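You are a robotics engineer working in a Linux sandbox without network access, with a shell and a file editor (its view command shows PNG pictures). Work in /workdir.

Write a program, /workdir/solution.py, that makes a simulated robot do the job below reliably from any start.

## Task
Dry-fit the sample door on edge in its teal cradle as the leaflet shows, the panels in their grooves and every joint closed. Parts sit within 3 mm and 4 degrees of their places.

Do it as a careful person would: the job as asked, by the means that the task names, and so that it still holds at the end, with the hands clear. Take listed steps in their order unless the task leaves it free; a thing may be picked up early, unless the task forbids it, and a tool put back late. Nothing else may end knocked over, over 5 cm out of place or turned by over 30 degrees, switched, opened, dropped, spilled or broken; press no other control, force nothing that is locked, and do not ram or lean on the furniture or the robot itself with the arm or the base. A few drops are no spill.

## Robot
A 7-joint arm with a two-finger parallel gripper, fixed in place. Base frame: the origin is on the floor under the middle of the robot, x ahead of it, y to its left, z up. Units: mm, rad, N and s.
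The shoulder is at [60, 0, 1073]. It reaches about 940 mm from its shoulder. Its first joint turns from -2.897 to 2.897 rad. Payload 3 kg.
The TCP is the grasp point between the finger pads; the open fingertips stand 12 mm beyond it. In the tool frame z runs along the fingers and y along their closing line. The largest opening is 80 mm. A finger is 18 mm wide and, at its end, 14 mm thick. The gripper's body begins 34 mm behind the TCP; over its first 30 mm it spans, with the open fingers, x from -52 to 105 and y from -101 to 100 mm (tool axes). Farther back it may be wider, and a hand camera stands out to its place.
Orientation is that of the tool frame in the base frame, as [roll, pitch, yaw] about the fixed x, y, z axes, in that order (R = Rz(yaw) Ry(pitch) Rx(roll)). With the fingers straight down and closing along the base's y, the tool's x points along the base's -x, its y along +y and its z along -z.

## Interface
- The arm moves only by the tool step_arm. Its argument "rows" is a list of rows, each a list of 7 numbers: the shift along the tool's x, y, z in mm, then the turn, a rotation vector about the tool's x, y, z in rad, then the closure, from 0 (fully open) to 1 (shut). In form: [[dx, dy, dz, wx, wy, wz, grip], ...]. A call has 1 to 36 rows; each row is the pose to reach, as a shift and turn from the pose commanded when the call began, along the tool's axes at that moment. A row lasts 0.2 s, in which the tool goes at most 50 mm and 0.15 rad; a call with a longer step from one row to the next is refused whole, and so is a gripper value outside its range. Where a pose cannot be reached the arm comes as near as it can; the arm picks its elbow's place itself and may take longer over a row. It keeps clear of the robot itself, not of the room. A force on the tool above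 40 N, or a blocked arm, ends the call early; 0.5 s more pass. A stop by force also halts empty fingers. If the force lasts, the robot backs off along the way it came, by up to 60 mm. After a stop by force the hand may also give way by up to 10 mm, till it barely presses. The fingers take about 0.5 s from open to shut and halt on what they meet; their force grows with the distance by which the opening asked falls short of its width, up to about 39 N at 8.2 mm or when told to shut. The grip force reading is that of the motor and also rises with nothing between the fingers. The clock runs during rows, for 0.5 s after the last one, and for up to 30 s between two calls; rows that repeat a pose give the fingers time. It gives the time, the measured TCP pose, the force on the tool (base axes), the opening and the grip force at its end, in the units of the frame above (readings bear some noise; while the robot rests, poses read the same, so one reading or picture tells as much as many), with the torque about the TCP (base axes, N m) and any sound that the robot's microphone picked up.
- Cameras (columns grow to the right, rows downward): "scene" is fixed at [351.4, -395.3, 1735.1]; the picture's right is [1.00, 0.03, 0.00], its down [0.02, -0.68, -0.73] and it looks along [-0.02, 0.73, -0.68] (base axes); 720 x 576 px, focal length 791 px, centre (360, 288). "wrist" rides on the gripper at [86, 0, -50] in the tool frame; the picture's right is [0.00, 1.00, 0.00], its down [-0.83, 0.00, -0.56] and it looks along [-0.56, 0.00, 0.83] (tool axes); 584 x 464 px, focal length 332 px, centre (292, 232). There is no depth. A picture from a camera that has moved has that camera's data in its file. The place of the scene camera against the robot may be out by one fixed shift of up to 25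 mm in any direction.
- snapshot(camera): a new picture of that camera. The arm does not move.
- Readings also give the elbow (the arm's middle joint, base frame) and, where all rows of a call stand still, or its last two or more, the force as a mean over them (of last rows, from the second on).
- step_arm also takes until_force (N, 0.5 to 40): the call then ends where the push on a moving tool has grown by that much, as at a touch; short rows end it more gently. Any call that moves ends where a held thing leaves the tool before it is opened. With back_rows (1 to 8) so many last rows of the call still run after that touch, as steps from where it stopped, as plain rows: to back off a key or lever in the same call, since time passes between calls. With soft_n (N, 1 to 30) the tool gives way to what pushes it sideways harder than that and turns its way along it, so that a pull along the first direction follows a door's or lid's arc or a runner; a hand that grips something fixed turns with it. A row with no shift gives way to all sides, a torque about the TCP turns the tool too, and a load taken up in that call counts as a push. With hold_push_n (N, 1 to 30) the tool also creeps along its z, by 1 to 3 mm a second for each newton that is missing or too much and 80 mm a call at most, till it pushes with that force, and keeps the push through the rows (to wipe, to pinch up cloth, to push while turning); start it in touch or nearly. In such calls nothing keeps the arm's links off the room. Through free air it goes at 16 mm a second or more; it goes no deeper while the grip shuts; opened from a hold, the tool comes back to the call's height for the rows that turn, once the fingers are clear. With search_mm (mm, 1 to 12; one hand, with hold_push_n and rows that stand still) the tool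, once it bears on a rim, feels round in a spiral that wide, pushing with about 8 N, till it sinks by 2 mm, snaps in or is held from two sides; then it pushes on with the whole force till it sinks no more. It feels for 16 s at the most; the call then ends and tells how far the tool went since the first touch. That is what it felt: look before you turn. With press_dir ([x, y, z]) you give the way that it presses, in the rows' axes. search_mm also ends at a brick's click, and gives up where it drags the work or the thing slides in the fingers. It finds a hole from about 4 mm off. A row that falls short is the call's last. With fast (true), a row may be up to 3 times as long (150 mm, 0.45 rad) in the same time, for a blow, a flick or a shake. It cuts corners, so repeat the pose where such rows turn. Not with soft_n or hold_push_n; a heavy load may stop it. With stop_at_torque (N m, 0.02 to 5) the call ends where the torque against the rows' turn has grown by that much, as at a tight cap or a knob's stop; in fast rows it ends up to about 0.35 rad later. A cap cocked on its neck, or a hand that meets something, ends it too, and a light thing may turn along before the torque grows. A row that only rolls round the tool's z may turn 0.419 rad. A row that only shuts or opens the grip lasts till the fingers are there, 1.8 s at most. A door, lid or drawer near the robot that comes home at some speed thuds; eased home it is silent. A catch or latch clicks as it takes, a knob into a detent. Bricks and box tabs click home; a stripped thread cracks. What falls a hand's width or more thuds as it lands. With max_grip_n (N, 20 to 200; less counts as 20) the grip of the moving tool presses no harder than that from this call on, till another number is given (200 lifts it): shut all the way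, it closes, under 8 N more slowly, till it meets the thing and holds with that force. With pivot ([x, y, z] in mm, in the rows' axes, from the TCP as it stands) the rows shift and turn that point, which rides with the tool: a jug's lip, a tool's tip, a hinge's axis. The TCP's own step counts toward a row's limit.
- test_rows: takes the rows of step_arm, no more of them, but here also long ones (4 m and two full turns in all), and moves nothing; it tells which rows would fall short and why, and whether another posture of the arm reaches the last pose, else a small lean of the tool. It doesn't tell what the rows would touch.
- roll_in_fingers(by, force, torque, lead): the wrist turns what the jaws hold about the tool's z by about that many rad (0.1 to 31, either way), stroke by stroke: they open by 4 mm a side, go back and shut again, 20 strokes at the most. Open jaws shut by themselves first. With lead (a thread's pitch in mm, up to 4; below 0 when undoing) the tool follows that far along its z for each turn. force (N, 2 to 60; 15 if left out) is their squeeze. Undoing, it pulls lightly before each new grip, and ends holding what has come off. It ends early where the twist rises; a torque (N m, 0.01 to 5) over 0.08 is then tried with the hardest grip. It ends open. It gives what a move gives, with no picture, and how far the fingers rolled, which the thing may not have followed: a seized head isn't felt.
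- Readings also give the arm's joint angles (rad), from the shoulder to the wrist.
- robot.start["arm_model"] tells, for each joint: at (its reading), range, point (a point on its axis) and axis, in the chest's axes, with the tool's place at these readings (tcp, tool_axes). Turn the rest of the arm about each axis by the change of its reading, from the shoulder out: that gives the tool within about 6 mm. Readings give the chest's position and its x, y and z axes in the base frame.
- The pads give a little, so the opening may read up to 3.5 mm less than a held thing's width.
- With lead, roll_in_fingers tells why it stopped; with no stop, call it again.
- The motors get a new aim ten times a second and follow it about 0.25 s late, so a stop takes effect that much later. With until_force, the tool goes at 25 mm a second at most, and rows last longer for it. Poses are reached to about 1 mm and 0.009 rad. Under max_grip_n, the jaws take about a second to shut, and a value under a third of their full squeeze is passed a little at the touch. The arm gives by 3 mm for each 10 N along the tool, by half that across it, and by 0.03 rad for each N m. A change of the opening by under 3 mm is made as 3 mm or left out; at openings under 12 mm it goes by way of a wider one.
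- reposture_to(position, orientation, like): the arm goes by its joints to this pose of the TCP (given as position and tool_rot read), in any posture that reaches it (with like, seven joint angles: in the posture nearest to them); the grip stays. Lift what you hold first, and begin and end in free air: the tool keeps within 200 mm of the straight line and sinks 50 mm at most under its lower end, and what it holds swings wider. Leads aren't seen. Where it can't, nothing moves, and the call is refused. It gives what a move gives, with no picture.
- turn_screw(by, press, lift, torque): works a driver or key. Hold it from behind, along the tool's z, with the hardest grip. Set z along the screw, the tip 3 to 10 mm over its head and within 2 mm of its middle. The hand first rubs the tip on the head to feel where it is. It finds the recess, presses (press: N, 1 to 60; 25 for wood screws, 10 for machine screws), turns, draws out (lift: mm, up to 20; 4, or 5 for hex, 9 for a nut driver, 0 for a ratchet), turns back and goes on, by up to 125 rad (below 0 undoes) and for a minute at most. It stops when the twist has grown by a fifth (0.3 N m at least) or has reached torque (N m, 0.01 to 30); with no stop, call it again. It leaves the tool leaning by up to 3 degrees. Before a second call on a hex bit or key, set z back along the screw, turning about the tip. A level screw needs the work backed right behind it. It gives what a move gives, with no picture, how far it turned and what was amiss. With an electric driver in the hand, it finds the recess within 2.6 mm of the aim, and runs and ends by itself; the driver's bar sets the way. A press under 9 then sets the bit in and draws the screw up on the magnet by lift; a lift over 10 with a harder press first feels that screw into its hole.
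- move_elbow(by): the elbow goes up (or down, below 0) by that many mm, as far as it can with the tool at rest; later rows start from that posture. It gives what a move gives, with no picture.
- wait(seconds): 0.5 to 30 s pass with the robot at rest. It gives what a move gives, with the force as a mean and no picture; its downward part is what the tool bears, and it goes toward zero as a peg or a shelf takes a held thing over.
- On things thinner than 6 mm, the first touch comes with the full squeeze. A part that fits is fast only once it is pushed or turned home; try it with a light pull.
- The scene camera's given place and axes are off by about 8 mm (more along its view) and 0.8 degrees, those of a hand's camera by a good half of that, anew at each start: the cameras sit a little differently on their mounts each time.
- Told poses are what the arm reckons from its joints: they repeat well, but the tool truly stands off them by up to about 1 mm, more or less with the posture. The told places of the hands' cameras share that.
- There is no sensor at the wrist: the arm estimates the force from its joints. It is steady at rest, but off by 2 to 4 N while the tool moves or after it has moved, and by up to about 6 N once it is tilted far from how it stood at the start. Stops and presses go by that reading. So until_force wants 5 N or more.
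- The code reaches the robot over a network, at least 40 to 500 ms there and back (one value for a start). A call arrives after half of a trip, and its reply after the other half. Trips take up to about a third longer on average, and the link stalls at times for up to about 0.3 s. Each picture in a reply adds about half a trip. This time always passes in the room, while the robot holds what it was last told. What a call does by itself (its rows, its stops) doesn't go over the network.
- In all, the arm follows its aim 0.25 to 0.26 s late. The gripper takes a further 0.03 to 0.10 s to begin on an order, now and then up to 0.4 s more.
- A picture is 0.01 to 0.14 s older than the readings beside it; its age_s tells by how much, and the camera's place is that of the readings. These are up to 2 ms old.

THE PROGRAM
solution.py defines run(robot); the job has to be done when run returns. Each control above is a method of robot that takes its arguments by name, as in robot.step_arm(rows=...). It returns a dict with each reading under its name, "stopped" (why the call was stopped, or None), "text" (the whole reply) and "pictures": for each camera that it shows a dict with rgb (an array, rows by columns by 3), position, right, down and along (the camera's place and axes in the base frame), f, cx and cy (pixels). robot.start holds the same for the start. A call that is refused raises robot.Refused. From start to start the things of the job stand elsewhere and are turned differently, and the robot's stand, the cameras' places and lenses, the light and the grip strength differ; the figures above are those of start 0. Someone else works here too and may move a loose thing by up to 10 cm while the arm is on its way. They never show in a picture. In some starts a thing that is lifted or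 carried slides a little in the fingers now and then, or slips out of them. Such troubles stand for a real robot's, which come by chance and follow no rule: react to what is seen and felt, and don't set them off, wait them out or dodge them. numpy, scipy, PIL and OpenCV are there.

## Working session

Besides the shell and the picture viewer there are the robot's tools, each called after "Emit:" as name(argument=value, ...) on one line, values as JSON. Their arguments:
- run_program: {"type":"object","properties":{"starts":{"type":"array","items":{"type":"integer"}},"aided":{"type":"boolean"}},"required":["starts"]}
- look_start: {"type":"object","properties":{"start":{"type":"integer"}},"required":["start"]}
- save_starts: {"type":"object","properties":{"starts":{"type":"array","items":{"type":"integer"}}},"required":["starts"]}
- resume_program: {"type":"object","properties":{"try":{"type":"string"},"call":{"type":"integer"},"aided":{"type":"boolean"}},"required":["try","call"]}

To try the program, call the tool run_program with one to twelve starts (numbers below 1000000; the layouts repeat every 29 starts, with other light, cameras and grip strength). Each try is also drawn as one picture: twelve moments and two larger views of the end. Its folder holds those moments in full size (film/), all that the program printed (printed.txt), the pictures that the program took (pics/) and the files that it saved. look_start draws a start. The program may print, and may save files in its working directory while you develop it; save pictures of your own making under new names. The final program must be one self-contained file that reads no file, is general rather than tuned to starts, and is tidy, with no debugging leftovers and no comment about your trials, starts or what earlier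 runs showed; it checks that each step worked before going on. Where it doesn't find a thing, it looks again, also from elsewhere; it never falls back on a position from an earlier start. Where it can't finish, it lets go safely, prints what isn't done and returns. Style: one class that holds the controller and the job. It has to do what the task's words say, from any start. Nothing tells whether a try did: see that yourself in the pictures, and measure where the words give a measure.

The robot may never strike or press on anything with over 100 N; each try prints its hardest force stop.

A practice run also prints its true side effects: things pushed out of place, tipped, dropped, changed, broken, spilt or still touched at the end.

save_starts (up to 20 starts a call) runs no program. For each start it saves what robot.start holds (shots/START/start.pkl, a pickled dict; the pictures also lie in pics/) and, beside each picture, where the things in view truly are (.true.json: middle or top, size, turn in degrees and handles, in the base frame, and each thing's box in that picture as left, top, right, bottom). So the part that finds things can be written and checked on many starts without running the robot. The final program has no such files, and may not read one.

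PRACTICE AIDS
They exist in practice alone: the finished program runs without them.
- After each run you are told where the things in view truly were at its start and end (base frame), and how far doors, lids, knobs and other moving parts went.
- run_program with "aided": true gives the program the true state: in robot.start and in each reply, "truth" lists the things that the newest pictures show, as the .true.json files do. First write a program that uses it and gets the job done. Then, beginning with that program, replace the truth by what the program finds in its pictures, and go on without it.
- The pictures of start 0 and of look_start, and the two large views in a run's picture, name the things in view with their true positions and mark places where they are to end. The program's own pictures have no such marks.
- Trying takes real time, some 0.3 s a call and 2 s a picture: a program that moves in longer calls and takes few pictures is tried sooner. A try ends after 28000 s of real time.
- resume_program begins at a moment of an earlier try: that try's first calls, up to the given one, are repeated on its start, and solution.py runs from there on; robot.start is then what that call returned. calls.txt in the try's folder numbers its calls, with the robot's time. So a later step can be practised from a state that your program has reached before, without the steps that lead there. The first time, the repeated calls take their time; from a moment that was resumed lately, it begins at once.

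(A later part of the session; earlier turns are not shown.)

```bash
cd /workdir/dev; cat p3_vis.py
```

```text
# ---------------------------------------------------------------- pictures

FIXED = [1e-3] * 6
ARM_SIGMA = [0.7, 0.7, 0.7, 0.1, 0.1, 0.1]
MOUNT_SIGMA = [8, 8, 8, 0.45, 0.45, 0.45]
KIT = body("kit", np.eye(4), FIXED)


def make_view(picture, frame, tool=None, gap=80.0, mount=np.eye(4)):
    """A picture with its camera, in the given frame; with the tool's pose, the fingers count as hiding things."""
    told = shift(*picture["position"])
    axes = np.array([picture["right"], picture["down"], picture["along"]]).T
    told[:3, :3] = Rotation.from_matrix(axes).as_matrix()
    told = inv(frame) @ told
    return SimpleNamespace(
        image=cv2.GaussianBlur(picture["rgb"].astype(np.float32), (0, 0), 0.6), focal=picture["f"],
        centre=np.array([picture["cx"], picture["cy"]]) - 0.5, told=told, error=np.eye(4), mount=mount,
        camera=told @ mount, tool=tool, fingers=None if tool is None else finger_shape(gap), tints=None)


def true_tool(view):
    return view.told @ view.error @ inv(view.told) @ view.tool


def project(view, points):
    local = apply(inv(view.camera), points)
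    return local[..., :2] / np.maximum(local[..., 2:], 1.0) * view.focal + view.centre


def in_frame(view, pixels, border=3):
    return ((pixels > border) & (pixels < 2 * view.centre - border)).all(-1)


def sample(image, pixels):
    return cv2.remap(image, pixels.astype(np.float32), None, cv2.INTER_LINEAR, borderMode=cv2.BORDER_REPLICATE)


def hidden(view, points, bodies):
    """Which of the points lie behind a body or a finger."""
    covered = np.zeros(len(points), bool)
    solids = [(SHAPES[b.kind], b.pose, 0.2) for b in bodies]
    if view.fingers:
        solids.append((view.fingers, true_tool(view), -1.5))
    for shape, pose, shrink in solids:
        eye = apply(inv(pose), view.camera[:3, 3])
        rays = (points - view.camera[:3, 3]) @ pose[:3, :3]
        for planes in shape.hulls:
            slope = planes[:, :3] @ rays.T + 1e-9
            crossing = -(planes[:, :3] @ eye + planes[:, 3] + shrink)[:, None] / slope
            enter = np.where(slope < 0, crossing, 0).max(0)
            covered |= np.maximum(enter, 0) < np.where(slope > 0, crossing, 1).min(0).clip(None, 1)
    return covered


def find_edges(view, thing, bodies, reach):
    """For each visible edge point of a body, the offset in pixels to the likeliest edge in the picture."""
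    shape = SHAPES[thing.kind]
    points = apply(thing.pose, shape.points)
    pixels = project(view, points)
    keep = np.flatnonzero(in_frame(view, pixels, reach + 2))
    if thing.kind != "pads":
        keep = keep[~hidden(view, points[keep], bodies)]
    if len(keep) < 5:
        return None
    points, pixels, numbers = points[keep], pixels[keep], shape.numbers[keep]
    along = project(view, points + shape.directions[keep] @ thing.pose[:3, :3].T) - pixels
    normals = along[:, ::-1] * [1, -1] / (np.linalg.norm(along, axis=1, keepdims=True) + 1e-9)
    steps = np.arange(-reach - 1.5, reach + 1.51, 0.5)
    colours = sample(view.image, pixels[:, None] + steps[:, None] * normals[:, None])
    slopes = (colours[:, 2:] - colours[:, :-2]) / (colours[:, 2:] + colours[:, :-2] + 80).mean(2, keepdims=True)
    same = (numbers[1:] == numbers[:-1])[:, None, None]
    pooled = slopes.copy()
    pooled[1:] += np.where(same, slopes[:-1], slopes[1:])
    pooled[:-1] += np.where(same, slopes[1:], slopes[:-1])
    contrast = np.linalg.norm(pooled - 0.5 * pooled.mean(2, keepdims=True), axis=2)
    left, middle, right = contrast[:, :-2], contrast[:, 1:-1], contrast[:, 2:]
    offsets = steps[2:-2] + 0.25 * (left - right) / np.minimum(left - 2 * middle + right, -1e-9)
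    strength = np.where((middle > left) & (middle >= right), middle ** 2 / (middle ** 2 + 0.05 ** 2), 0)
    best = (strength * np.exp(-0.5 * (steps[2:-2] / (0.8 * reach + 0.5)) ** 2)).argmax(1)
    rows = np.arange(len(best))
    return SimpleNamespace(points=points, normals=normals, offsets=np.clip(offsets[rows, best], -reach - 1, reach + 1),
                           strength=strength[rows, best], spacing=np.linalg.norm(along, axis=1))


def fit(views, things, others, reaches, settle=False, mounting=False):
    """Moves the things until their edges lie on those of the pictures.

    Each thing carries `sigma`, how far it may shift (mm) and turn (degrees) along its own axes.
    With `settle` each view's `error` (of the told arm pose) is fitted too, with `mounting` their common `mount`.
    """
    sigma = np.array([t.sigma for t in things] + [ARM_SIGMA if settle else FIXED] * len(views)
                     + [MOUNT_SIGMA if mounting else FIXED], float)
    sigma[:, 3:] = np.radians(sigma[:, 3:])
    prior = 1 / sigma.ravel() ** 2
    anchors = [inv(t.pose) for t in things]
    for reach in reaches:
        rows, matches = [], []
        for k, view in enumerate(views):
            for i, thing in enumerate(things + ([body("pads", true_tool(view))] if mounting else [])):
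                found = find_edges(view, thing, things + others, reach)
                if found is None:
                    continue
                local = apply(inv(view.camera), found.points)
                pull = np.c_[found.normals, -(found.normals * local[:, :2]).sum(1) / local[:, 2]]
                pull *= view.focal / local[:, 2:]
                jac = np.zeros((len(pull), len(sigma), 6))
                jac[:, -1] = -np.c_[pull, np.cross(local, pull)]
                if i < len(things):
                    pull = pull @ view.camera[:3, :3].T @ thing.pose[:3, :3]
                    jac[:, i] = np.c_[pull, np.cross(apply(inv(thing.pose), found.points), pull)]
                    jac[:, len(things) + k] = jac[:, -1]
                rows.append(jac.reshape(len(pull), -1))
                matches.append((found.offsets, found.strength))
        if not rows:
            return
        jac, (offsets, strength) = np.concatenate(rows), np.hstack(matches)
        drift = np.concatenate([to_twist(a @ t.pose) for a, t in zip(anchors, things)]
                               + [to_twist(v.error) * settle for v in views] + [to_twist(views[0].mount) * mounting])
        step = np.zeros(len(prior))
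        for scale in np.array([0.6, 0.4, 0.3, 0.25]) * reach:
            weights = 0.1 * strength / (1 + ((offsets - jac @ step) / scale) ** 2) / min(scale, 0.6) ** 2
            step = np.linalg.solve(jac.T * weights @ jac + np.diag(prior), jac.T @ (weights * offsets) - prior * drift)
        changes = [from_twist(twist) for twist in step.reshape(-1, 6)]
        for thing, change in zip(things, changes):
            thing.pose = thing.pose @ change
        for view, change in zip(views, changes[len(things):]):
            if settle or mounting:
                view.error, view.mount = view.error @ change, view.mount @ changes[-1]
                view.camera = view.told @ view.error @ view.mount


def edge_support(views, thing, others, slack=1.0):
    """The share of a body's visible edge points that the pictures confirm, and their number."""
    found = [find_edges(view, thing, [thing] + others, 2.5 * slack) for view in views]
    hits = [f.strength * np.exp(-0.5 * (f.offsets / slack) ** 2) for f in found if f is not None]
    return (np.concatenate(hits).mean(), sum(map(len, hits))) if hits else (0.0, 0)


def plan_view(view, image, plane, xs, ys):
    """The image as seen square on to a plane, and where it is valid."""
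    pixels = project(view, apply(plane, np.stack(np.broadcast_arrays(xs, ys[:, None], 0.0), -1)))
    return sample(image, pixels), in_frame(view, pixels)


def find_cradle(view, shoulder, height):
    """Score and rough kit pose of the teal bar that best matches the cradle's base."""
    red, green, blue = np.log(view.image + 8).transpose(2, 0, 1)
    tint = (green + blue) / 2 - red
    tint -= np.clip(np.percentile(tint, 75), -0.1, 0.1)
    teal = np.clip((tint - 0.12) / 0.15, 0, 1) * np.clip((0.25 - np.abs(green - blue)) / 0.1, 0, 1)
    xs, ys = np.arange(-700, 701, 5.0), np.arange(250, 951, 5.0)
    best = (-1.0, None)
    for angle in range(-180, 0, 3):
        plane = shift(shoulder[0], shoulder[1], height) @ turn(z=angle)
        seen, valid = plan_view(view, teal.astype(np.float32), plane @ shift(z=CRADLE_FLOOR), xs, ys)
        inner, outer = (cv2.boxFilter(seen * valid, -1, size, normalize=False) for size in ((73, 17), (93, 37)))
        score = inner / (73 * 17) - 1.5 * (outer - inner) / (93 * 37 - 73 * 17)
        row, column = np.unravel_index(score.argmax(), score.shape)
        if score[row, column] > best[0]:
            best = (score[row, column], plane @ shift(xs[column], ys[row]))
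    return best


def mount_from_pads(views):
    """A first guess of the hand camera's mounting error, from where the open fingers' pads show."""
    grey = np.log(np.mean([view.image.mean(2) for view in views], 0) + 20)
    points = SHAPES["pads"].points[::2]
    inward = np.sign(points[:, 1:2]) * [0, 44.5, 0] + [5, 0, -3] - points
    inward *= 1.3 / np.linalg.norm(inward, axis=1, keepdims=True)
    shifts = np.array(list(product(np.arange(-18, 18.1), np.arange(-18, 18.1), np.arange(-24, 24.1, 2))))
    view = views[0]
    levels = []
    for side in (points - inward, points + inward):
        local = apply(inv(view.told) @ view.tool, side)[:, None] - shifts
        pixels = local[..., :2] / local[..., 2:] * view.focal + view.centre
        levels.append(np.hstack([sample(grey, part) for part in np.array_split(pixels, 2, 1)]))
    return shift(*shifts[np.tanh(2 * (levels[0] - levels[1])).mean(0).argmax()])
```

```bash
cd /workdir/dev; cat p4_find.py; cat p5_grasp.py
```

```text
# ---------------------------------------------------------------- finding parts

def tints(view):
    """Per pixel how much it looks like wood and like a pale tenon, judged against the grey board."""
    if view.tints is None:
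        shades = np.log(view.image + 4)
        spots = np.array(list(product(range(-430, 431, 10), range(-150, 151, 10), [0])))
        spots = spots[in_frame(view, project(view, spots))]
        spots = spots[~hidden(view, spots, [KIT])]
        if len(spots) > 20:
            colours = sample(shades, project(view, spots)[None])[0]
            warmth = colours[:, 0] - colours[:, 2]
            shades = shades - np.median(colours[warmth <= np.percentile(warmth, 40)], 0)
        red, green, blue = shades.transpose(2, 0, 1)
        wood = np.clip((red - blue - 0.12) / 0.15, 0, 1) * np.clip((red - green - 0.03) / 0.08, 0, 1)
        view.tints = np.dstack([wood, 2 * green - red - blue]).astype(np.float32)
    return view.tints


def plan_maps(views, height, xs, ys):
    """Edge direction (two layers) and woodiness at one height, averaged over the views."""
    total, count = np.zeros((len(ys), len(xs), 3), np.float32), np.full((len(ys), len(xs), 1), 0.3, np.float32)
    for view in views:
        clear = np.ones(view.image.shape[:2], np.float32)
        for corners in view.fingers.corners:
            outline = project(view, apply(true_tool(view), corners)).astype(np.int32)
            cv2.fillConvexPoly(clear, cv2.convexHull(outline), 0)
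        layers = np.dstack([np.log(view.image + 30), tints(view)[..., 0], cv2.erode(clear, np.ones((15, 15)))])
        seen, valid = plan_view(view, layers, shift(z=height), xs, ys)
        colour = seen[..., :3] - 0.5 * seen[..., :3].mean(2, keepdims=True)
        gx, gy = (cv2.Sobel(colour, -1, *order) / 4 for order in ((1, 0), (0, 1)))
        energy = (gx * gx + gy * gy).sum(2) + 0.04 ** 2
        weight = (valid * seen[..., 4])[..., None]
        total += weight * np.dstack([(gy * gy - gx * gx).sum(2) / energy, -2 * (gx * gy).sum(2) / energy, seen[..., 3]])
        count += weight
    return cv2.GaussianBlur(total / count, (0, 0), 0.8)


def find_rectangles(views, length, width, height, most):
    """Poses (x along the length) of the best wooden rectangles of that size that face up at that height."""
    pixel = 2.0
    xs, ys = np.arange(-600, 541, pixel), np.arange(-280, 301, pixel)
    maps = plan_maps(views, height, xs, ys)
    best, angles = np.full(maps.shape[:2], -1.0), np.zeros(maps.shape[:2])
    side = int(np.hypot(length, width) / pixel / 2) + 3
    u, v = np.meshgrid(*[np.arange(-side, side + 1) * pixel] * 2)
    for angle in np.radians(np.arange(0, 180, 450 / length)):
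        along, across = np.abs(u * np.cos(angle) + v * np.sin(angle)), np.abs(v * np.cos(angle) - u * np.sin(angle))
        sides = np.maximum(0, 2 - np.abs(across - width / 2)) * (along < length / 2)
        ends = np.maximum(0, 2 - np.abs(along - length / 2)) * (across < width / 2)
        inside = (along < length / 2 - 3) & (across < width / 2 - 3)
        edges = maps[..., 0] * np.cos(2 * angle) + maps[..., 1] * np.sin(2 * angle)
        score = (cv2.filter2D(edges, -1, 0.7 * sides / sides.sum() - 0.3 * ends / ends.sum())
                 + cv2.filter2D(maps[..., 2], -1, inside / inside.sum()) - 1)
        angles[score > best] = np.degrees(angle)
        best = np.maximum(best, score)
    peaks = np.argwhere((best == cv2.dilate(best, np.ones((9, 9)))) & (best > 0.03))
    peaks = peaks[np.argsort(-best[tuple(peaks.T)])[:most]]
    return [shift(xs[column], ys[row], height) @ turn(z=angles[row, column]) for row, column in peaks]


def best_fit(views, kind, guesses, others, sigma, reaches=(6, 4, 3, 2, 1.5)):
    """The best supported of the fits from several first guesses, as a body with its `support`."""
    things = [body(kind, guess, sigma) for guess in guesses]
    for thing in things:
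        fit(views, [thing], others, reaches)
        share, count = edge_support(views, thing, others)
        thing.support = share * min(1.0, count / (25 * len(views)))
    return max(things, key=lambda thing: thing.support)


def shade(view, thing, others, xs, ys, zs):
    """Mean log colour over a grid of points on a body, or None where most of them can't be seen."""
    points = apply(thing.pose, list(product(xs, ys, zs)))
    pixels = project(view, points)
    seen = in_frame(view, pixels) & ~hidden(view, points, [thing] + others)
    return np.log(sample(view.image, pixels[seen][None])[0] + 10).mean(0) if seen.mean() > 0.5 else None


def groove_signs(views, rail, others):
    """For both sides of a rail, how much its tenons' corners differ from their middles: they are cut away at a groove."""
    signs = {-1: [], 1: []}
    for view, side, end in product(views, (-1, 1), (-1, 1)):
        eye = apply(inv(rail.pose), view.camera[:3, 3])
        if abs(eye[1]) > 0.5 * np.linalg.norm(eye):
            corner, middle = (shade(view, rail, others, side * np.array(xs), [2.9 * np.sign(eye[1])],
                                    end * np.array([58, 59.5, 61])) for xs in ((16, 18, 20), (3, 6, 9)))
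            if corner is not None and middle is not None:
                signs[side].append(np.linalg.norm(corner - middle - 0.7 * (corner - middle).mean()))
    return [np.median(signs[side]) if signs[side] else 0.1 for side in (-1, 1)]


def name_rails(views, rails, known):
    """Tells the mid rail from the end rails and turns each end rail's frame towards its groove."""
    signs = [groove_signs(views, rail, known + [r for r in rails if r is not rail]) for rail in rails]
    both = [min(pair) for pair in signs]
    mid_known = any(b.kind == "mid rail" for b in known)
    ends_known = sum(b.kind == "end rail" for b in known)
    for rail, (left, right), sign in zip(rails, signs, both):
        is_mid = not mid_known and sign == max(both) and (sign > 0.12 or len(rails) + ends_known == 3)
        rail.kind = "mid rail" if is_mid else "end rail"
        if left > right:
            rail.pose = rail.pose @ turn(z=180)


def name_stile(views, stile, others):
    """A stile on edge is the bottom one if its groove shows as a dark line on top."""
    stile.kind = "top stile"
    pairs = [[shade(view, stile, others, range(-140, 141, 20), ys, [22.6]) for ys in ((-7, 7), (-1, 1))] for view in views]
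    steps = [np.abs(lips - groove).mean() for lips, groove in pairs if lips is not None and groove is not None]
    if steps and np.mean(steps) > 0.1:
        stile.kind = "bottom stile"


def find_leaflet(views, others):
    guesses = [shift(x, y, -11) @ turn(z=yaw) @ turn(x=-30) for x in range(-48, 49, 16) for y in (164, 182) for yaw in (-2, 3)]
    return best_fit(views, "leaflet", guesses, others, [10, 8, 3, 0.2, 2, 3])


def find_parts(views, known):
    """The loose parts that the views show, besides the known bodies."""
    found = []

    def collect(kind, wanted, candidates, sigma):
        wanted -= sum(kind.split()[-1] in b.kind for b in known + found)
        for guesses in candidates() if wanted > 0 else []:
            thing = best_fit(views, kind, guesses, known + found, sigma)
            if wanted > 0 and thing.support > 0.45 and gap_between([thing], [KIT]) > -6 \
                    and gap_between([thing], known + found) > -12:
                found.append(thing)
                wanted -= 1

    def stiles_on_edge():
        return [[top @ shift(0, dy, dz - 22.5) for dy in (0, -6, 6) for dz in (0, -12)]
                for top in find_rectangles(views, 320, 19, 45, 4) + find_rectangles(views, 320, 19, 33, 3)]

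    def rails_lying():
        poses = [(0, 0, 0), (12, 0, 0), (-6, 0, 0), (0, 10, 0), (0, -10, 0), (-2, 0, 15), (-2, 0, -15)]
        return [[top @ shift(z=dz - 9.5) @ turn(z=90) @ turn(x=90) @ turn(x=pitch, z=roll) for dz, pitch, roll in poses]
                for top in find_rectangles(views, 110, 45, 19, 8)]

    def in_slots(slots, height):
        return lambda: [[shift(x + dx, y, height) for dx in (0, -8, 8)] for x, y in slots]

    collect("panel", 2, in_slots(PANEL_STANDS, 64.5), [6, 1, 1, 2, 1, 1])
    collect("top stile", 2, stiles_on_edge, [8, 6, 6, 4, 2, 2])
    for stile in [thing for thing in found if "stile" in thing.kind]:
        name_stile(views, stile, known + [thing for thing in found if thing is not stile])
    collect("rail", 3, rails_lying, [8, 8, 8, 6, 6, 8])
    collect("rail", 3, in_slots(RAIL_HOLDERS, HOLDER_HEIGHT + 55), [6, 1, 1, 2, 2, 2])
    name_rails(views, [thing for thing in found if thing.kind == "rail"], known + [t for t in found if t.kind != "rail"])
    return found

# ---------------------------------------------------------------- grasps

HAND = hand_boxes()
TOP = {"bottom stile": 22.5, "top stile": 22.5, "end rail": 55.0, "mid rail": 55.0, "panel": 64.5}
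HALF_TURNS = [np.eye(4), turn(x=180), turn(y=180), turn(z=180)]


def option(cost, pose, width, opening):
    """A way to hold a part: the tool's pose in the part's frame, the width held and the opening to come with."""
    return SimpleNamespace(cost=cost, pose=pose, width=width, opening=opening)


def top_grasps(part):
    """Grasps from above across the thickness of a part that stands on edge."""
    width = 6.0 if part.kind == "panel" else 19.0
    depths = (9, 6) if "stile" in part.kind else (14,)
    places = (0, -30, 30) if "stile" in part.kind else (0,)
    return [option(abs(x) / 15 + abs(roll) / 4 + abs(tilt) / 8 + (depth < 8),
                   shift(x, 0, TOP[part.kind] - depth) @ turn(z=heading) @ turn(x=roll) @ turn(y=tilt) @ turn(x=180),
                   width, width + 22)
            for x, depth, heading, roll, tilt in product(places, depths, (0, 180), (0, -4, 4, -8, 8), (0, -12, 12, -24, 24))]


def flat_grasps(part, places, leans, rolls):
    """Grasps across the width of a lying rail; `lean` is the fingers' angle to its length, 90 being square."""
    options = []
    for flip in HALF_TURNS:
        if (part.pose @ flip)[2, 1] < 0:
            for (i, place), (j, lean), roll, (k, opening), lift in product(
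                    enumerate(places), enumerate(leans), rolls, enumerate((72, 60, 53)), (4, 6.5, 9)):
                pose = flip @ shift(0, -lift, place) @ turn(z=roll) @ turn(x=lean) @ turn(z=-90) @ turn(x=180)
                options.append(option(0.5 * i + 0.5 * j + abs(roll) / 4 + k + (lift - 4) / 3, pose, 45.0, opening))
                options[-1].flip = flip
    return options


def hand_is_clear(poses, opening, obstacles, margin=1.0):
    """For each tool pose, whether fingers and hand keep clear of the obstacles."""
    poses = np.reshape(poses, (-1, 4, 4))
    near = np.linalg.norm(obstacles[0][:, :3, 3] - poses[:, :3, 3].mean(0), axis=1) - np.linalg.norm(obstacles[1], axis=1)
    near = near < 250 + np.linalg.norm(np.ptp(poses[:, :3, 3], axis=0))
    obstacles = obstacles[0][near], obstacles[1][near]
    if not near.any():
        return np.ones(len(poses), bool)
    return (clearance(poses, finger_boxes(opening), obstacles) > margin) & (clearance(poses, HAND, obstacles) > margin + 3)
```

```bash
cd /workdir/dev; cat p6_job.py; cat tail.py
```

```text
# ---------------------------------------------------------------- the job

TABLE = body("table", np.eye(4))
STILE_TOP = CRADLE_FLOOR + 45
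MIDDLE = STILE_TOP + 55


def step(name, kind, pose, approach):
    """One step of the leaflet; `approach` lists the (x, z) offsets by which the part comes to its place."""
    return SimpleNamespace(name=name, kind=kind, pose=pose, approach=approach, part=None)


def leaflet_steps():
    return [step("bottom stile", "bottom stile", shift(z=STILE_TOP - 22.5), [(0, 90), (0, 30)]),
            step("left end rail", "end rail", shift(-137.2, 0, MIDDLE), [(2, 55), (2, 14)]),
            step("left panel", "panel", shift(-69.0, 0, MIDDLE - 0.5), [(14, 60), (14, 15), (14, 1.5), (0, 1.5)]),
            step("mid rail", "mid rail", shift(-0.5, 0, MIDDLE), [(20, 40), (20, 14), (20, 1.5), (0, 1.5)]),
            step("right end rail", "end rail", shift(137.5, 0, MIDDLE) @ turn(z=180), [(-2, 55), (-2, 14)]),
            step("right panel", "panel", shift(68.5, 0, MIDDLE - 0.5), [(0, 150), (0, 133)]),
            step("top stile", "top stile", shift(z=MIDDLE + 77.5), [(0, 35), (0, 14)])]


def camera_pose(target, distance, heading, tilt):
    """The tool's pose from which the hand camera looks at the target."""
    return (shift(*target) @ turn(z=heading) @ turn(y=-tilt) @ turn(x=180)
            @ shift(0.561 * distance - 86, 0, 50 - 0.828 * distance))


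class Mishap(Exception):
    """Something did not go as planned; the scene has to be looked over before going on."""


class DoorFitter:
    """Moves the arm, keeps track of the parts and works through the leaflet."""

    def __init__(self, robot):
        self.robot = robot
        self.arm = arm_model(robot.start)
        self.reading = robot.start
        self.frame = np.eye(4)
        self.mount = np.eye(4)
        self.bias = np.eye(4)
        self.closure = 0.0
        self.fixtures = [KIT, TABLE]
        self.loose = []
        self.steps = leaflet_steps()
        self.held = None
        self.hold = None
        self.in_hand = None

    # ------------------------------------------------------------ state

    @property
    def tool(self):
        """The tool's pose as the arm tells it."""
        pose = shift(*self.reading["position"])
        pose[:3, :3] = Rotation.from_euler("xyz", self.reading["tool_rot"]).as_matrix()
        return inv(self.frame) @ pose

    @property
    def joints(self):
        return np.array(self.reading["joint angles"])

    @property
    def gap(self):
        return self.reading["finger_gap"]

    @property
    def door(self):
        return [s.part for s in self.steps if s.part]

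    def around(self, part=None):
        """All known bodies but this one."""
        return [b for b in self.fixtures + self.door + self.loose if b is not part]

    def take_note(self, reply):
        self.reading = reply
        if self.held:
            self.held.pose = self.tool @ self.bias @ self.in_hand
            if self.gap < self.hold.width - 4.5:
                self.held = None
                raise Mishap("the part slipped out of the fingers")

    # ------------------------------------------------------------ moving

    def glide(self, goal, pace=25.0, touch=None):
        """Moves the tool straight to the goal, `pace` mm a row; tells whether something stopped it."""
        while True:
            twist = to_twist(inv(self.tool) @ goal)
            count = int(max(np.linalg.norm(twist[:3]) / pace, np.linalg.norm(twist[3:]) / 0.08)) + 1
            rows = [[*(twist * (i + 1) / count).tolist(), self.closure] for i in range(min(count, 36))]
            self.take_note(self.robot.step_arm(rows=rows, **({"until_force": touch} if touch else {})))
            if self.reading["stopped"] or count <= 36:
                return bool(self.reading["stopped"])

    def move(self, goal, pace=25.0, touch=None, exact=False):
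        """Glides through what should be free air."""
        for _ in range(3):
            if self.glide(goal, pace, touch):
                raise Mishap(f"the arm was stopped: {self.reading['stopped']}")
            distance, angle = apart(self.tool, goal)
            if distance < 0.3 and angle < 0.15 or not exact:
                break
        if distance > 6:
            raise Mishap("the arm fell short")

    def set_fingers(self, opening):
        self.closure = float(np.clip(1 - opening / 80, 0, 1))
        self.take_note(self.robot.step_arm(rows=[[0, 0, 0, 0, 0, 0, self.closure]] * 2))

    def follow(self, poses, joints):
        """Joint angles for poses close to the posture `joints`, or None if one is out of reach."""
        solved, arrived = solve_joints(self.arm, self.frame @ np.array(poses), np.tile(joints, (len(poses), 1)), 20, 0.1)
        return solved if arrived.all() and joint_room(self.arm, solved).min() > LEAST_ROOM else None

    def path_is_clear(self, path, margin=12.0):
        tools, points, _ = forward(self.arm, path)
        tools, obstacles = inv(self.frame) @ tools, boxes_of(self.around(self.held))
        if self.held and clearance(tools @ self.in_hand, boxes_of([body(self.held.kind, np.eye(4))]), obstacles).min() < margin:
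            return False
        return (hand_is_clear(tools, self.gap, obstacles, margin).all()
                and link_clearance(apply(inv(self.frame), points), obstacles).min() > margin)

    def swing(self, joints, splits=3):
        """Goes to a posture by the joints, in parts if the whole is refused."""
        pose = forward(self.arm, joints[None])[0][0]
        try:
            self.take_note(self.robot.reposture_to(
                position=pose[:3, 3].tolist(), like=joints.tolist(),
                orientation=Rotation.from_matrix(pose[:3, :3]).as_euler("xyz").tolist()))
        except self.robot.Refused as refusal:
            if not splits:
                raise Mishap(f"the arm can't get there: {refusal}") from refusal
            self.swing((self.joints + joints) / 2, splits - 1)
            self.swing(joints, splits - 1)
        if self.reading["stopped"]:
            raise Mishap(f"the arm was stopped: {self.reading['stopped']}")

    def travel(self, goal, joints):
        """Goes to a pose with the given posture: up, across as low as is clear, and down."""
        for up, down in sorted(product((0, 40, 90, 150, 230, 320), repeat=2), key=lambda pair: np.hypot(*pair)):
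            start, end = self.follow([shift(z=up) @ self.tool], self.joints), self.follow([shift(z=down) @ goal], joints)
            start = start if up else self.joints[None]
            if start is not None and end is not None and self.path_is_clear(np.linspace(start[0], end[0], 40)):
                break
        else:
            raise Mishap("no clear way was found")
        if up:
            self.move(shift(z=up) @ self.tool)
        self.bias = np.eye(4)
        self.swing(end[0])
        if down:
            self.move(goal)

    def posture_above(self, pose, rise, opening, obstacles, near):
        """Joint angles `rise` above a tool pose, if the hand can come straight down from there to the pose."""
        way = [shift(z=z) @ pose for z in (0, min(12, rise), min(35, rise), 0.6 * rise, rise)]
        if hand_is_clear(way[0], opening, obstacles)[0] and hand_is_clear(way[1:], opening, obstacles).all():
            for joints in postures(self.arm, self.frame @ pose, near)[:2]:
                path = self.follow(way, joints)
                if path is not None and link_clearance(
                        apply(inv(self.frame), forward(self.arm, path)[1]), obstacles).min() > 3:
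                    return path[-1]
        return None

    # ------------------------------------------------------------ looking

    def look(self):
        """A picture from the hand, lined up with the kit and with what is already fitted."""
        view = make_view(self.robot.snapshot(camera="wrist")["pictures"]["wrist"], self.frame, self.tool, self.gap, self.mount)
        marks = [body(b.kind, b.pose, FIXED) for b in [KIT] + self.door]
        fit([view], marks, self.fixtures[2:] + self.loose, [5, 3, 2, 1.5], settle=True)
        self.bias = inv(view.tool) @ true_tool(view)
        return view

    def go_to_look(self, target, distance, heading, tilt):
        obstacles = boxes_of(self.around(self.held))
        for turned, tilted in product((0, 25, -25, 50, -50), (0, 12, -12)):
            pose = camera_pose(target, distance, heading + turned, tilt + tilted)
            joints = self.posture_above(pose, 0, 80, obstacles, self.joints)
            if joints is not None:
                self.travel(pose, joints)
                return True
        return False

    def find_kit(self):
        """Sets the kit frame and the hand camera's mounting from the first round of pictures."""
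        shoulder = self.arm.points[0]
        scene = make_view(self.robot.start["pictures"]["scene"], np.eye(4))
        score, rough = find_cradle(scene, shoulder, shoulder[2] - 341)
        kit = body("kit", rough, [20, 20, 15, 1, 1, 3])
        fit([scene], [kit], [], [12, 9, 7, 5, 3, 2, 1.5])
        scene.camera = inv(kit.pose) @ scene.camera
        self.fixtures.append(find_leaflet([scene], [KIT]))
        self.frame = rough
        shots = []
        for spot in SURVEY:
            if self.go_to_look(*spot):
                shots.append((self.robot.snapshot(camera="wrist")["pictures"]["wrist"], self.frame @ self.tool))
        mount = mount_from_pads([make_view(picture, np.eye(4), tool) for picture, tool in shots])
        views = [make_view(picture, np.eye(4), tool, 80, mount) for picture, tool in shots]
        kit = body("kit", find_cradle(views[0], shoulder, shoulder[2] - 341)[1], [20, 20, 10, 0.01, 0.01, 3])
        fit(views[:1], [kit], [], [10, 7, 5, 3])
        fit(views, [kit], [], [12, 9, 6])
        fit(views, [kit], [], [6, 5, 4, 3, 2, 1.5, 1.5], settle=True, mounting=True)
        self.frame, self.mount = kit.pose, views[0].mount
        for view in views:
            view.told, view.tool, view.camera = (inv(self.frame) @ p for p in (view.told, view.tool, view.camera))
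        self.loose = find_parts(views, [KIT])
        log("kit", edge_support(views, KIT, self.loose), to_twist(self.mount), self.loose)

    def survey(self):
        """Looks the whole board over and finds the loose parts anew."""
        self.set_fingers(80)
        self.loose = [body(b.kind, b.pose) for b in self.loose]
        views = [self.look() for spot in SURVEY if self.go_to_look(*spot)]
        self.loose = find_parts(views, [KIT] + self.door)
        log("survey", self.loose)

    def refit(self, part, views, sigma, spread=(), reaches=(8, 5, 3, 2, 1.5)):
        """Fits a part anew from where it is believed to be; tells whether the pictures confirm it."""
        others = [b for b in self.around(part) if b is not TABLE]
        found = best_fit(views, part.kind, [part.pose] + [part.pose @ s for s in spread], others, sigma, reaches)
        log("refit", part.kind, found.support, to_twist(inv(part.pose) @ found.pose))
        if found.support > 0.4:
            part.pose = found.pose
        return found.support > 0.4

    def check_hold(self):
        """Measures how the part sits in the fingers."""
        view = self.look()
        self.held.pose = true_tool(view) @ self.in_hand
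        sigma = [0.7, 3, 3, 4, 0.7, 0.7] if self.hold.width > 40 else [1, 0.7, 1, 0.5, 1, 0.5]
        self.refit(self.held, [view], sigma, reaches=(4, 3, 2, 1.5))
        self.robot.snapshot(camera='scene')
        self.in_hand = inv(true_tool(view)) @ self.held.pose

    # ------------------------------------------------------------ picking and placing

    def plan(self, part, grasps, targets, rise):
        """The cheapest grasp that works where the part is and at one of `targets(grasp)`, or None."""
        obstacles = boxes_of(self.around(part))
        failed = set()
        for grasp in sorted(grasps, key=lambda g: g.cost):
            pose = part.pose @ grasp.pose
            key = (*np.round(pose[:3, :3].ravel() * 20), *np.round(pose[:2, 3] / 15))
            if key in failed or not hand_is_clear(pose, grasp.opening, obstacles)[0]:
                continue
            above = self.posture_above(pose, HOVER, grasp.opening, obstacles, self.joints)
            for target in targets(grasp) if above is not None else []:
                if self.posture_above(target @ grasp.pose, rise, grasp.width + 10, obstacles, above) is not None:
                    return SimpleNamespace(part=part, grasp=grasp, above=above, target=target)
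            failed.add(key)
        return None

    def pick(self, plan):
        part, grasp = plan.part, plan.grasp
        log("pick", part.kind, grasp.cost, grasp.opening, to_twist(part.pose), to_twist(grasp.pose))
        self.travel(shift(z=HOVER) @ part.pose @ grasp.pose, plan.above)
        sigma = [3, 1.5, 3, 2, 3, 2] if grasp.width > 40 else [3, 2, 1, 1, 0.5, 2]
        if not self.refit(part, [self.look()], sigma):
            raise Mishap(f"the {part.kind} is no longer where it was")
        self.set_fingers(grasp.opening)
        goal = part.pose @ grasp.pose @ inv(self.bias)
        self.move(shift(z=30) @ goal, exact=True)
        self.move(goal, 4, 10)
        self.move(goal, 4, exact=True)
        self.set_fingers(0)
        log("gap", self.gap, self.reading["grip_force"], self.reading["force"])
        if not -4 < self.gap - grasp.width < 2:
            raise Mishap(f"the fingers missed the {part.kind}")
        self.held, self.hold, self.in_hand = part, grasp, inv(grasp.pose)

    def tool_for(self, pose):
        """The told tool pose that brings the held part to this pose."""
        return pose @ inv(self.in_hand) @ inv(self.bias)

    def carry(self, pose):
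        """Lifts the held part out and brings it to a pose in free air."""
        self.move(shift(z=HOVER) @ self.tool, 8)
        goal = pose @ inv(self.in_hand)
        options = postures(self.arm, self.frame @ goal, self.joints)
        if not options:
            raise Mishap("the place is out of reach")
        self.travel(goal, options[0])
        self.check_hold()

    def lower(self, pose, force=10.0):
        """Lowers the held part towards a pose till it bears on something; gives the height that is left."""
        drop = self.held.pose[2, 3] - pose[2, 3]
        if drop > 30:
            stopped = self.glide(self.tool_for(shift(z=14) @ pose), 3, force)
        if drop <= 30 or not stopped:
            self.glide(self.tool_for(shift(z=-3) @ pose), 1.5, force)
        log("lower", self.held.pose[:3, 3] - pose[:3, 3], self.reading["force"], bool(self.reading["stopped"]))
        return self.held.pose[2, 3] - pose[2, 3]

    def seat(self, pose, entry):
        """Puts the held part down into its slot from `entry` mm above, trying a little aside if it catches."""
        for aside in (0, 1.2, -1.2, 2.4, -2.4):
            self.move(self.tool_for(shift(0, aside, entry) @ pose), 8, exact=True)
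            if self.lower(shift(y=aside) @ pose) < 4:
                return
            self.move(shift(z=entry - self.held.pose[2, 3] + pose[2, 3]) @ self.tool, 5)
            self.check_hold()
        raise Mishap(f"the {self.held.kind} would not go in")

    def release(self):
        opening, self.held = self.hold.width + 14, None
        self.set_fingers(opening)
        self.move(shift(z=45) @ self.tool, 10)

    def slide(self, pose):
        """Slides the held part along the groove that it stands in."""
        self.move(shift(z=pose[2, 3] + 1.5 - self.held.pose[2, 3]) @ self.tool, 2)
        self.glide(self.tool_for(shift(z=1.5) @ pose), 2, 8)
        log("slide", self.held.pose[:3, 3] - pose[:3, 3], self.reading["force"], bool(self.reading["stopped"]))
        self.lower(shift(x=self.held.pose[0, 3] - pose[0, 3]) @ pose)

    def inspect(self, part):
        """Measures the door's parts from the front; tells whether this one stands where it was left."""
        self.set_fingers(80)
        self.go_to_look([np.clip(part.pose[0, 3], -60, 60), 0, 90], 300, -90, 15)
        return self.refit(part, [self.look()], [3, 0.7, 2, 1, 1, 0.5])

    # ------------------------------------------------------------ the steps

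    def in_place(self, part, pose):
        flips = [np.eye(4), turn(x=180)] if part.kind == "end rail" else [np.eye(4), turn(z=180)] if "stile" in part.kind else HALF_TURNS
        distance, angle = min((apart(part.pose @ flip, pose) for flip in flips), key=lambda pair: pair[1])
        return distance < 2.0 and angle < 2.5

    def stand_up(self, plan):
        self.pick(plan)
        self.carry(shift(z=55) @ plan.target)
        self.move(self.tool_for(shift(z=16) @ plan.target), 8)
        self.check_hold()
        self.seat(plan.target, 14)
        self.release()
        if plan.part.pose[2, 2] < 0:
            plan.part.pose = plan.part.pose @ turn(x=180)

    def put_in(self, job, part):
        flips = [np.eye(4)] if part.kind == "end rail" else [np.eye(4), turn(z=180)]
        targets = sorted((job.pose @ flip for flip in flips), key=lambda pose: apart(pose, part.pose)[1])
        plan = self.plan(part, top_grasps(part), lambda grasp: targets, job.approach[0][1])
        if plan is None:
            raise Mishap(f"the {part.kind} can't be gripped")
        self.pick(plan)
        offset = part.pose[:3, 3] - plan.target[:3, 3]
        if not (abs(offset[1]) < 4 and abs(offset[2]) < 4 and apart(part.pose, plan.target)[1] < 10):
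            (x, high), (_, low) = job.approach[:2]
            self.carry(shift(x, 0, high) @ plan.target)
            self.move(self.tool_for(shift(x, 0, low + 2) @ plan.target), 8)
            self.check_hold()
            self.seat(shift(x) @ plan.target, low)
        if abs(part.pose[0, 3] - plan.target[0, 3]) > 1:
            self.slide(plan.target)
        self.release()

    def plan_stand_up(self, job, rail):
        x = job.pose[0, 3] + (55 if job.kind == "mid rail" else job.approach[0][0] / 2)
        grasps = flat_grasps(rail, (40, 30, 48, 20), (45, 50, 55, 60), (0,))
        for grasp in grasps:
            grasp.cost += 3 * (job.kind == "end rail" and grasp.flip[0, 0] * job.pose[0, 0] < 0)
        return self.plan(rail, grasps, lambda grasp: [shift(x, 0, MIDDLE) @ inv(grasp.flip)], 55)

    def do_step(self, job):
        for _ in range(8):
            parts = [part for part in self.loose if part.kind == job.kind]
            if not parts:
                raise Mishap(f"no {job.kind} is to be seen")
            part = min(parts, key=lambda p: (abs(p.pose[2, 2]) < 0.8, apart(p.pose, job.pose)[0]))
            if self.in_place(part, job.pose):
                job.part = part
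                self.loose = [p for p in self.loose if p is not part]
                return
            if abs(part.pose[2, 2]) > 0.8:
                self.put_in(job, part)
            else:
                plans = [plan for plan in (self.plan_stand_up(job, rail) for rail in parts) if plan]
                if not plans:
                    raise Mishap("no rail can be stood up")
                plan = min(plans, key=lambda plan: plan.grasp.cost)
                part = plan.part
                self.stand_up(plan)
            if not self.inspect(part):
                raise Mishap(f"the {part.kind} is not where it was put")

    def work(self):
        self.find_kit()
        for job in self.steps:
            log("STEP", job.name)
            self.do_step(job)


HOVER = 70.0
SURVEY = [([0, -30, 0], 430, -90, 0), ([-300, -30, 0], 420, -90, 5), ([-300, -60, 0], 400, 150, 30),
          ([-60, -60, 0], 400, 150, 30), ([230, -50, 30], 420, 180, 15)]


def run(robot):
    DoorFitter(robot).work()


# ---- development only
import pickle, time, traceback
_T0 = time.time(); _N = [0]
def _fmt(a):
    if isinstance(a, SimpleNamespace): return a.kind[:3] + _fmt(a.pose[:3, 3].round()) + (f"{a.support:.2f}" if hasattr(a, "support") else "")
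    if isinstance(a, np.ndarray) and a.shape == (6,): a = a * [1, 1, 1, 57.3, 57.3, 57.3]
    if isinstance(a, (list, tuple, np.ndarray)): return "[" + " ".join(_fmt(x) for x in a) + "]"
    if isinstance(a, (float, np.floating)): return f"{a:.2f}".rstrip("0").rstrip(".") if abs(a) < 1 else f"{a:.1f}".rstrip("0").rstrip(".")
    return str(a)
_LOG = []
def log(*a):
    _LOG.append(f"{_N[0]} " + " ".join(_fmt(x) for x in a))
    if globals().get("VERBOSE"): print(_LOG[-1], flush=True)
class _Rec:
    def __init__(s, robot):
        s.robot, s.Refused, s.start, s.calls = robot, robot.Refused, robot.start, []
    def __getattr__(s, name):
        def call(**k):
            _N[0] += 1
            try: r = getattr(s.robot, name)(**k)
            except s.Refused as e:
                s.calls.append((name, k, str(e))); log("REFUSED", name, str(e)[:200]); raise
            c = dict(r)
            if c.get("pictures"): c["pictures"] = {n: dict(p, rgb=cv2.imencode(".png", p["rgb"])[1]) for n, p in c["pictures"].items()}
            s.calls.append((name, k, c)); return r
        return call
_run = run
def run(robot):
    rec = _Rec(robot)
    try: _run(rec)
    except Exception: log(traceback.format_exc())
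    finally:
        pickle.dump(dict(start=rec.start, calls=rec.calls, source=_SRC), open("rec.pkl", "wb"))
        open("log.txt", "w").write("\n".join(_LOG) + "\n")
        print("calls", _N[0], "real", round(time.time() - _T0), "|", _LOG[-1][-150:])
```

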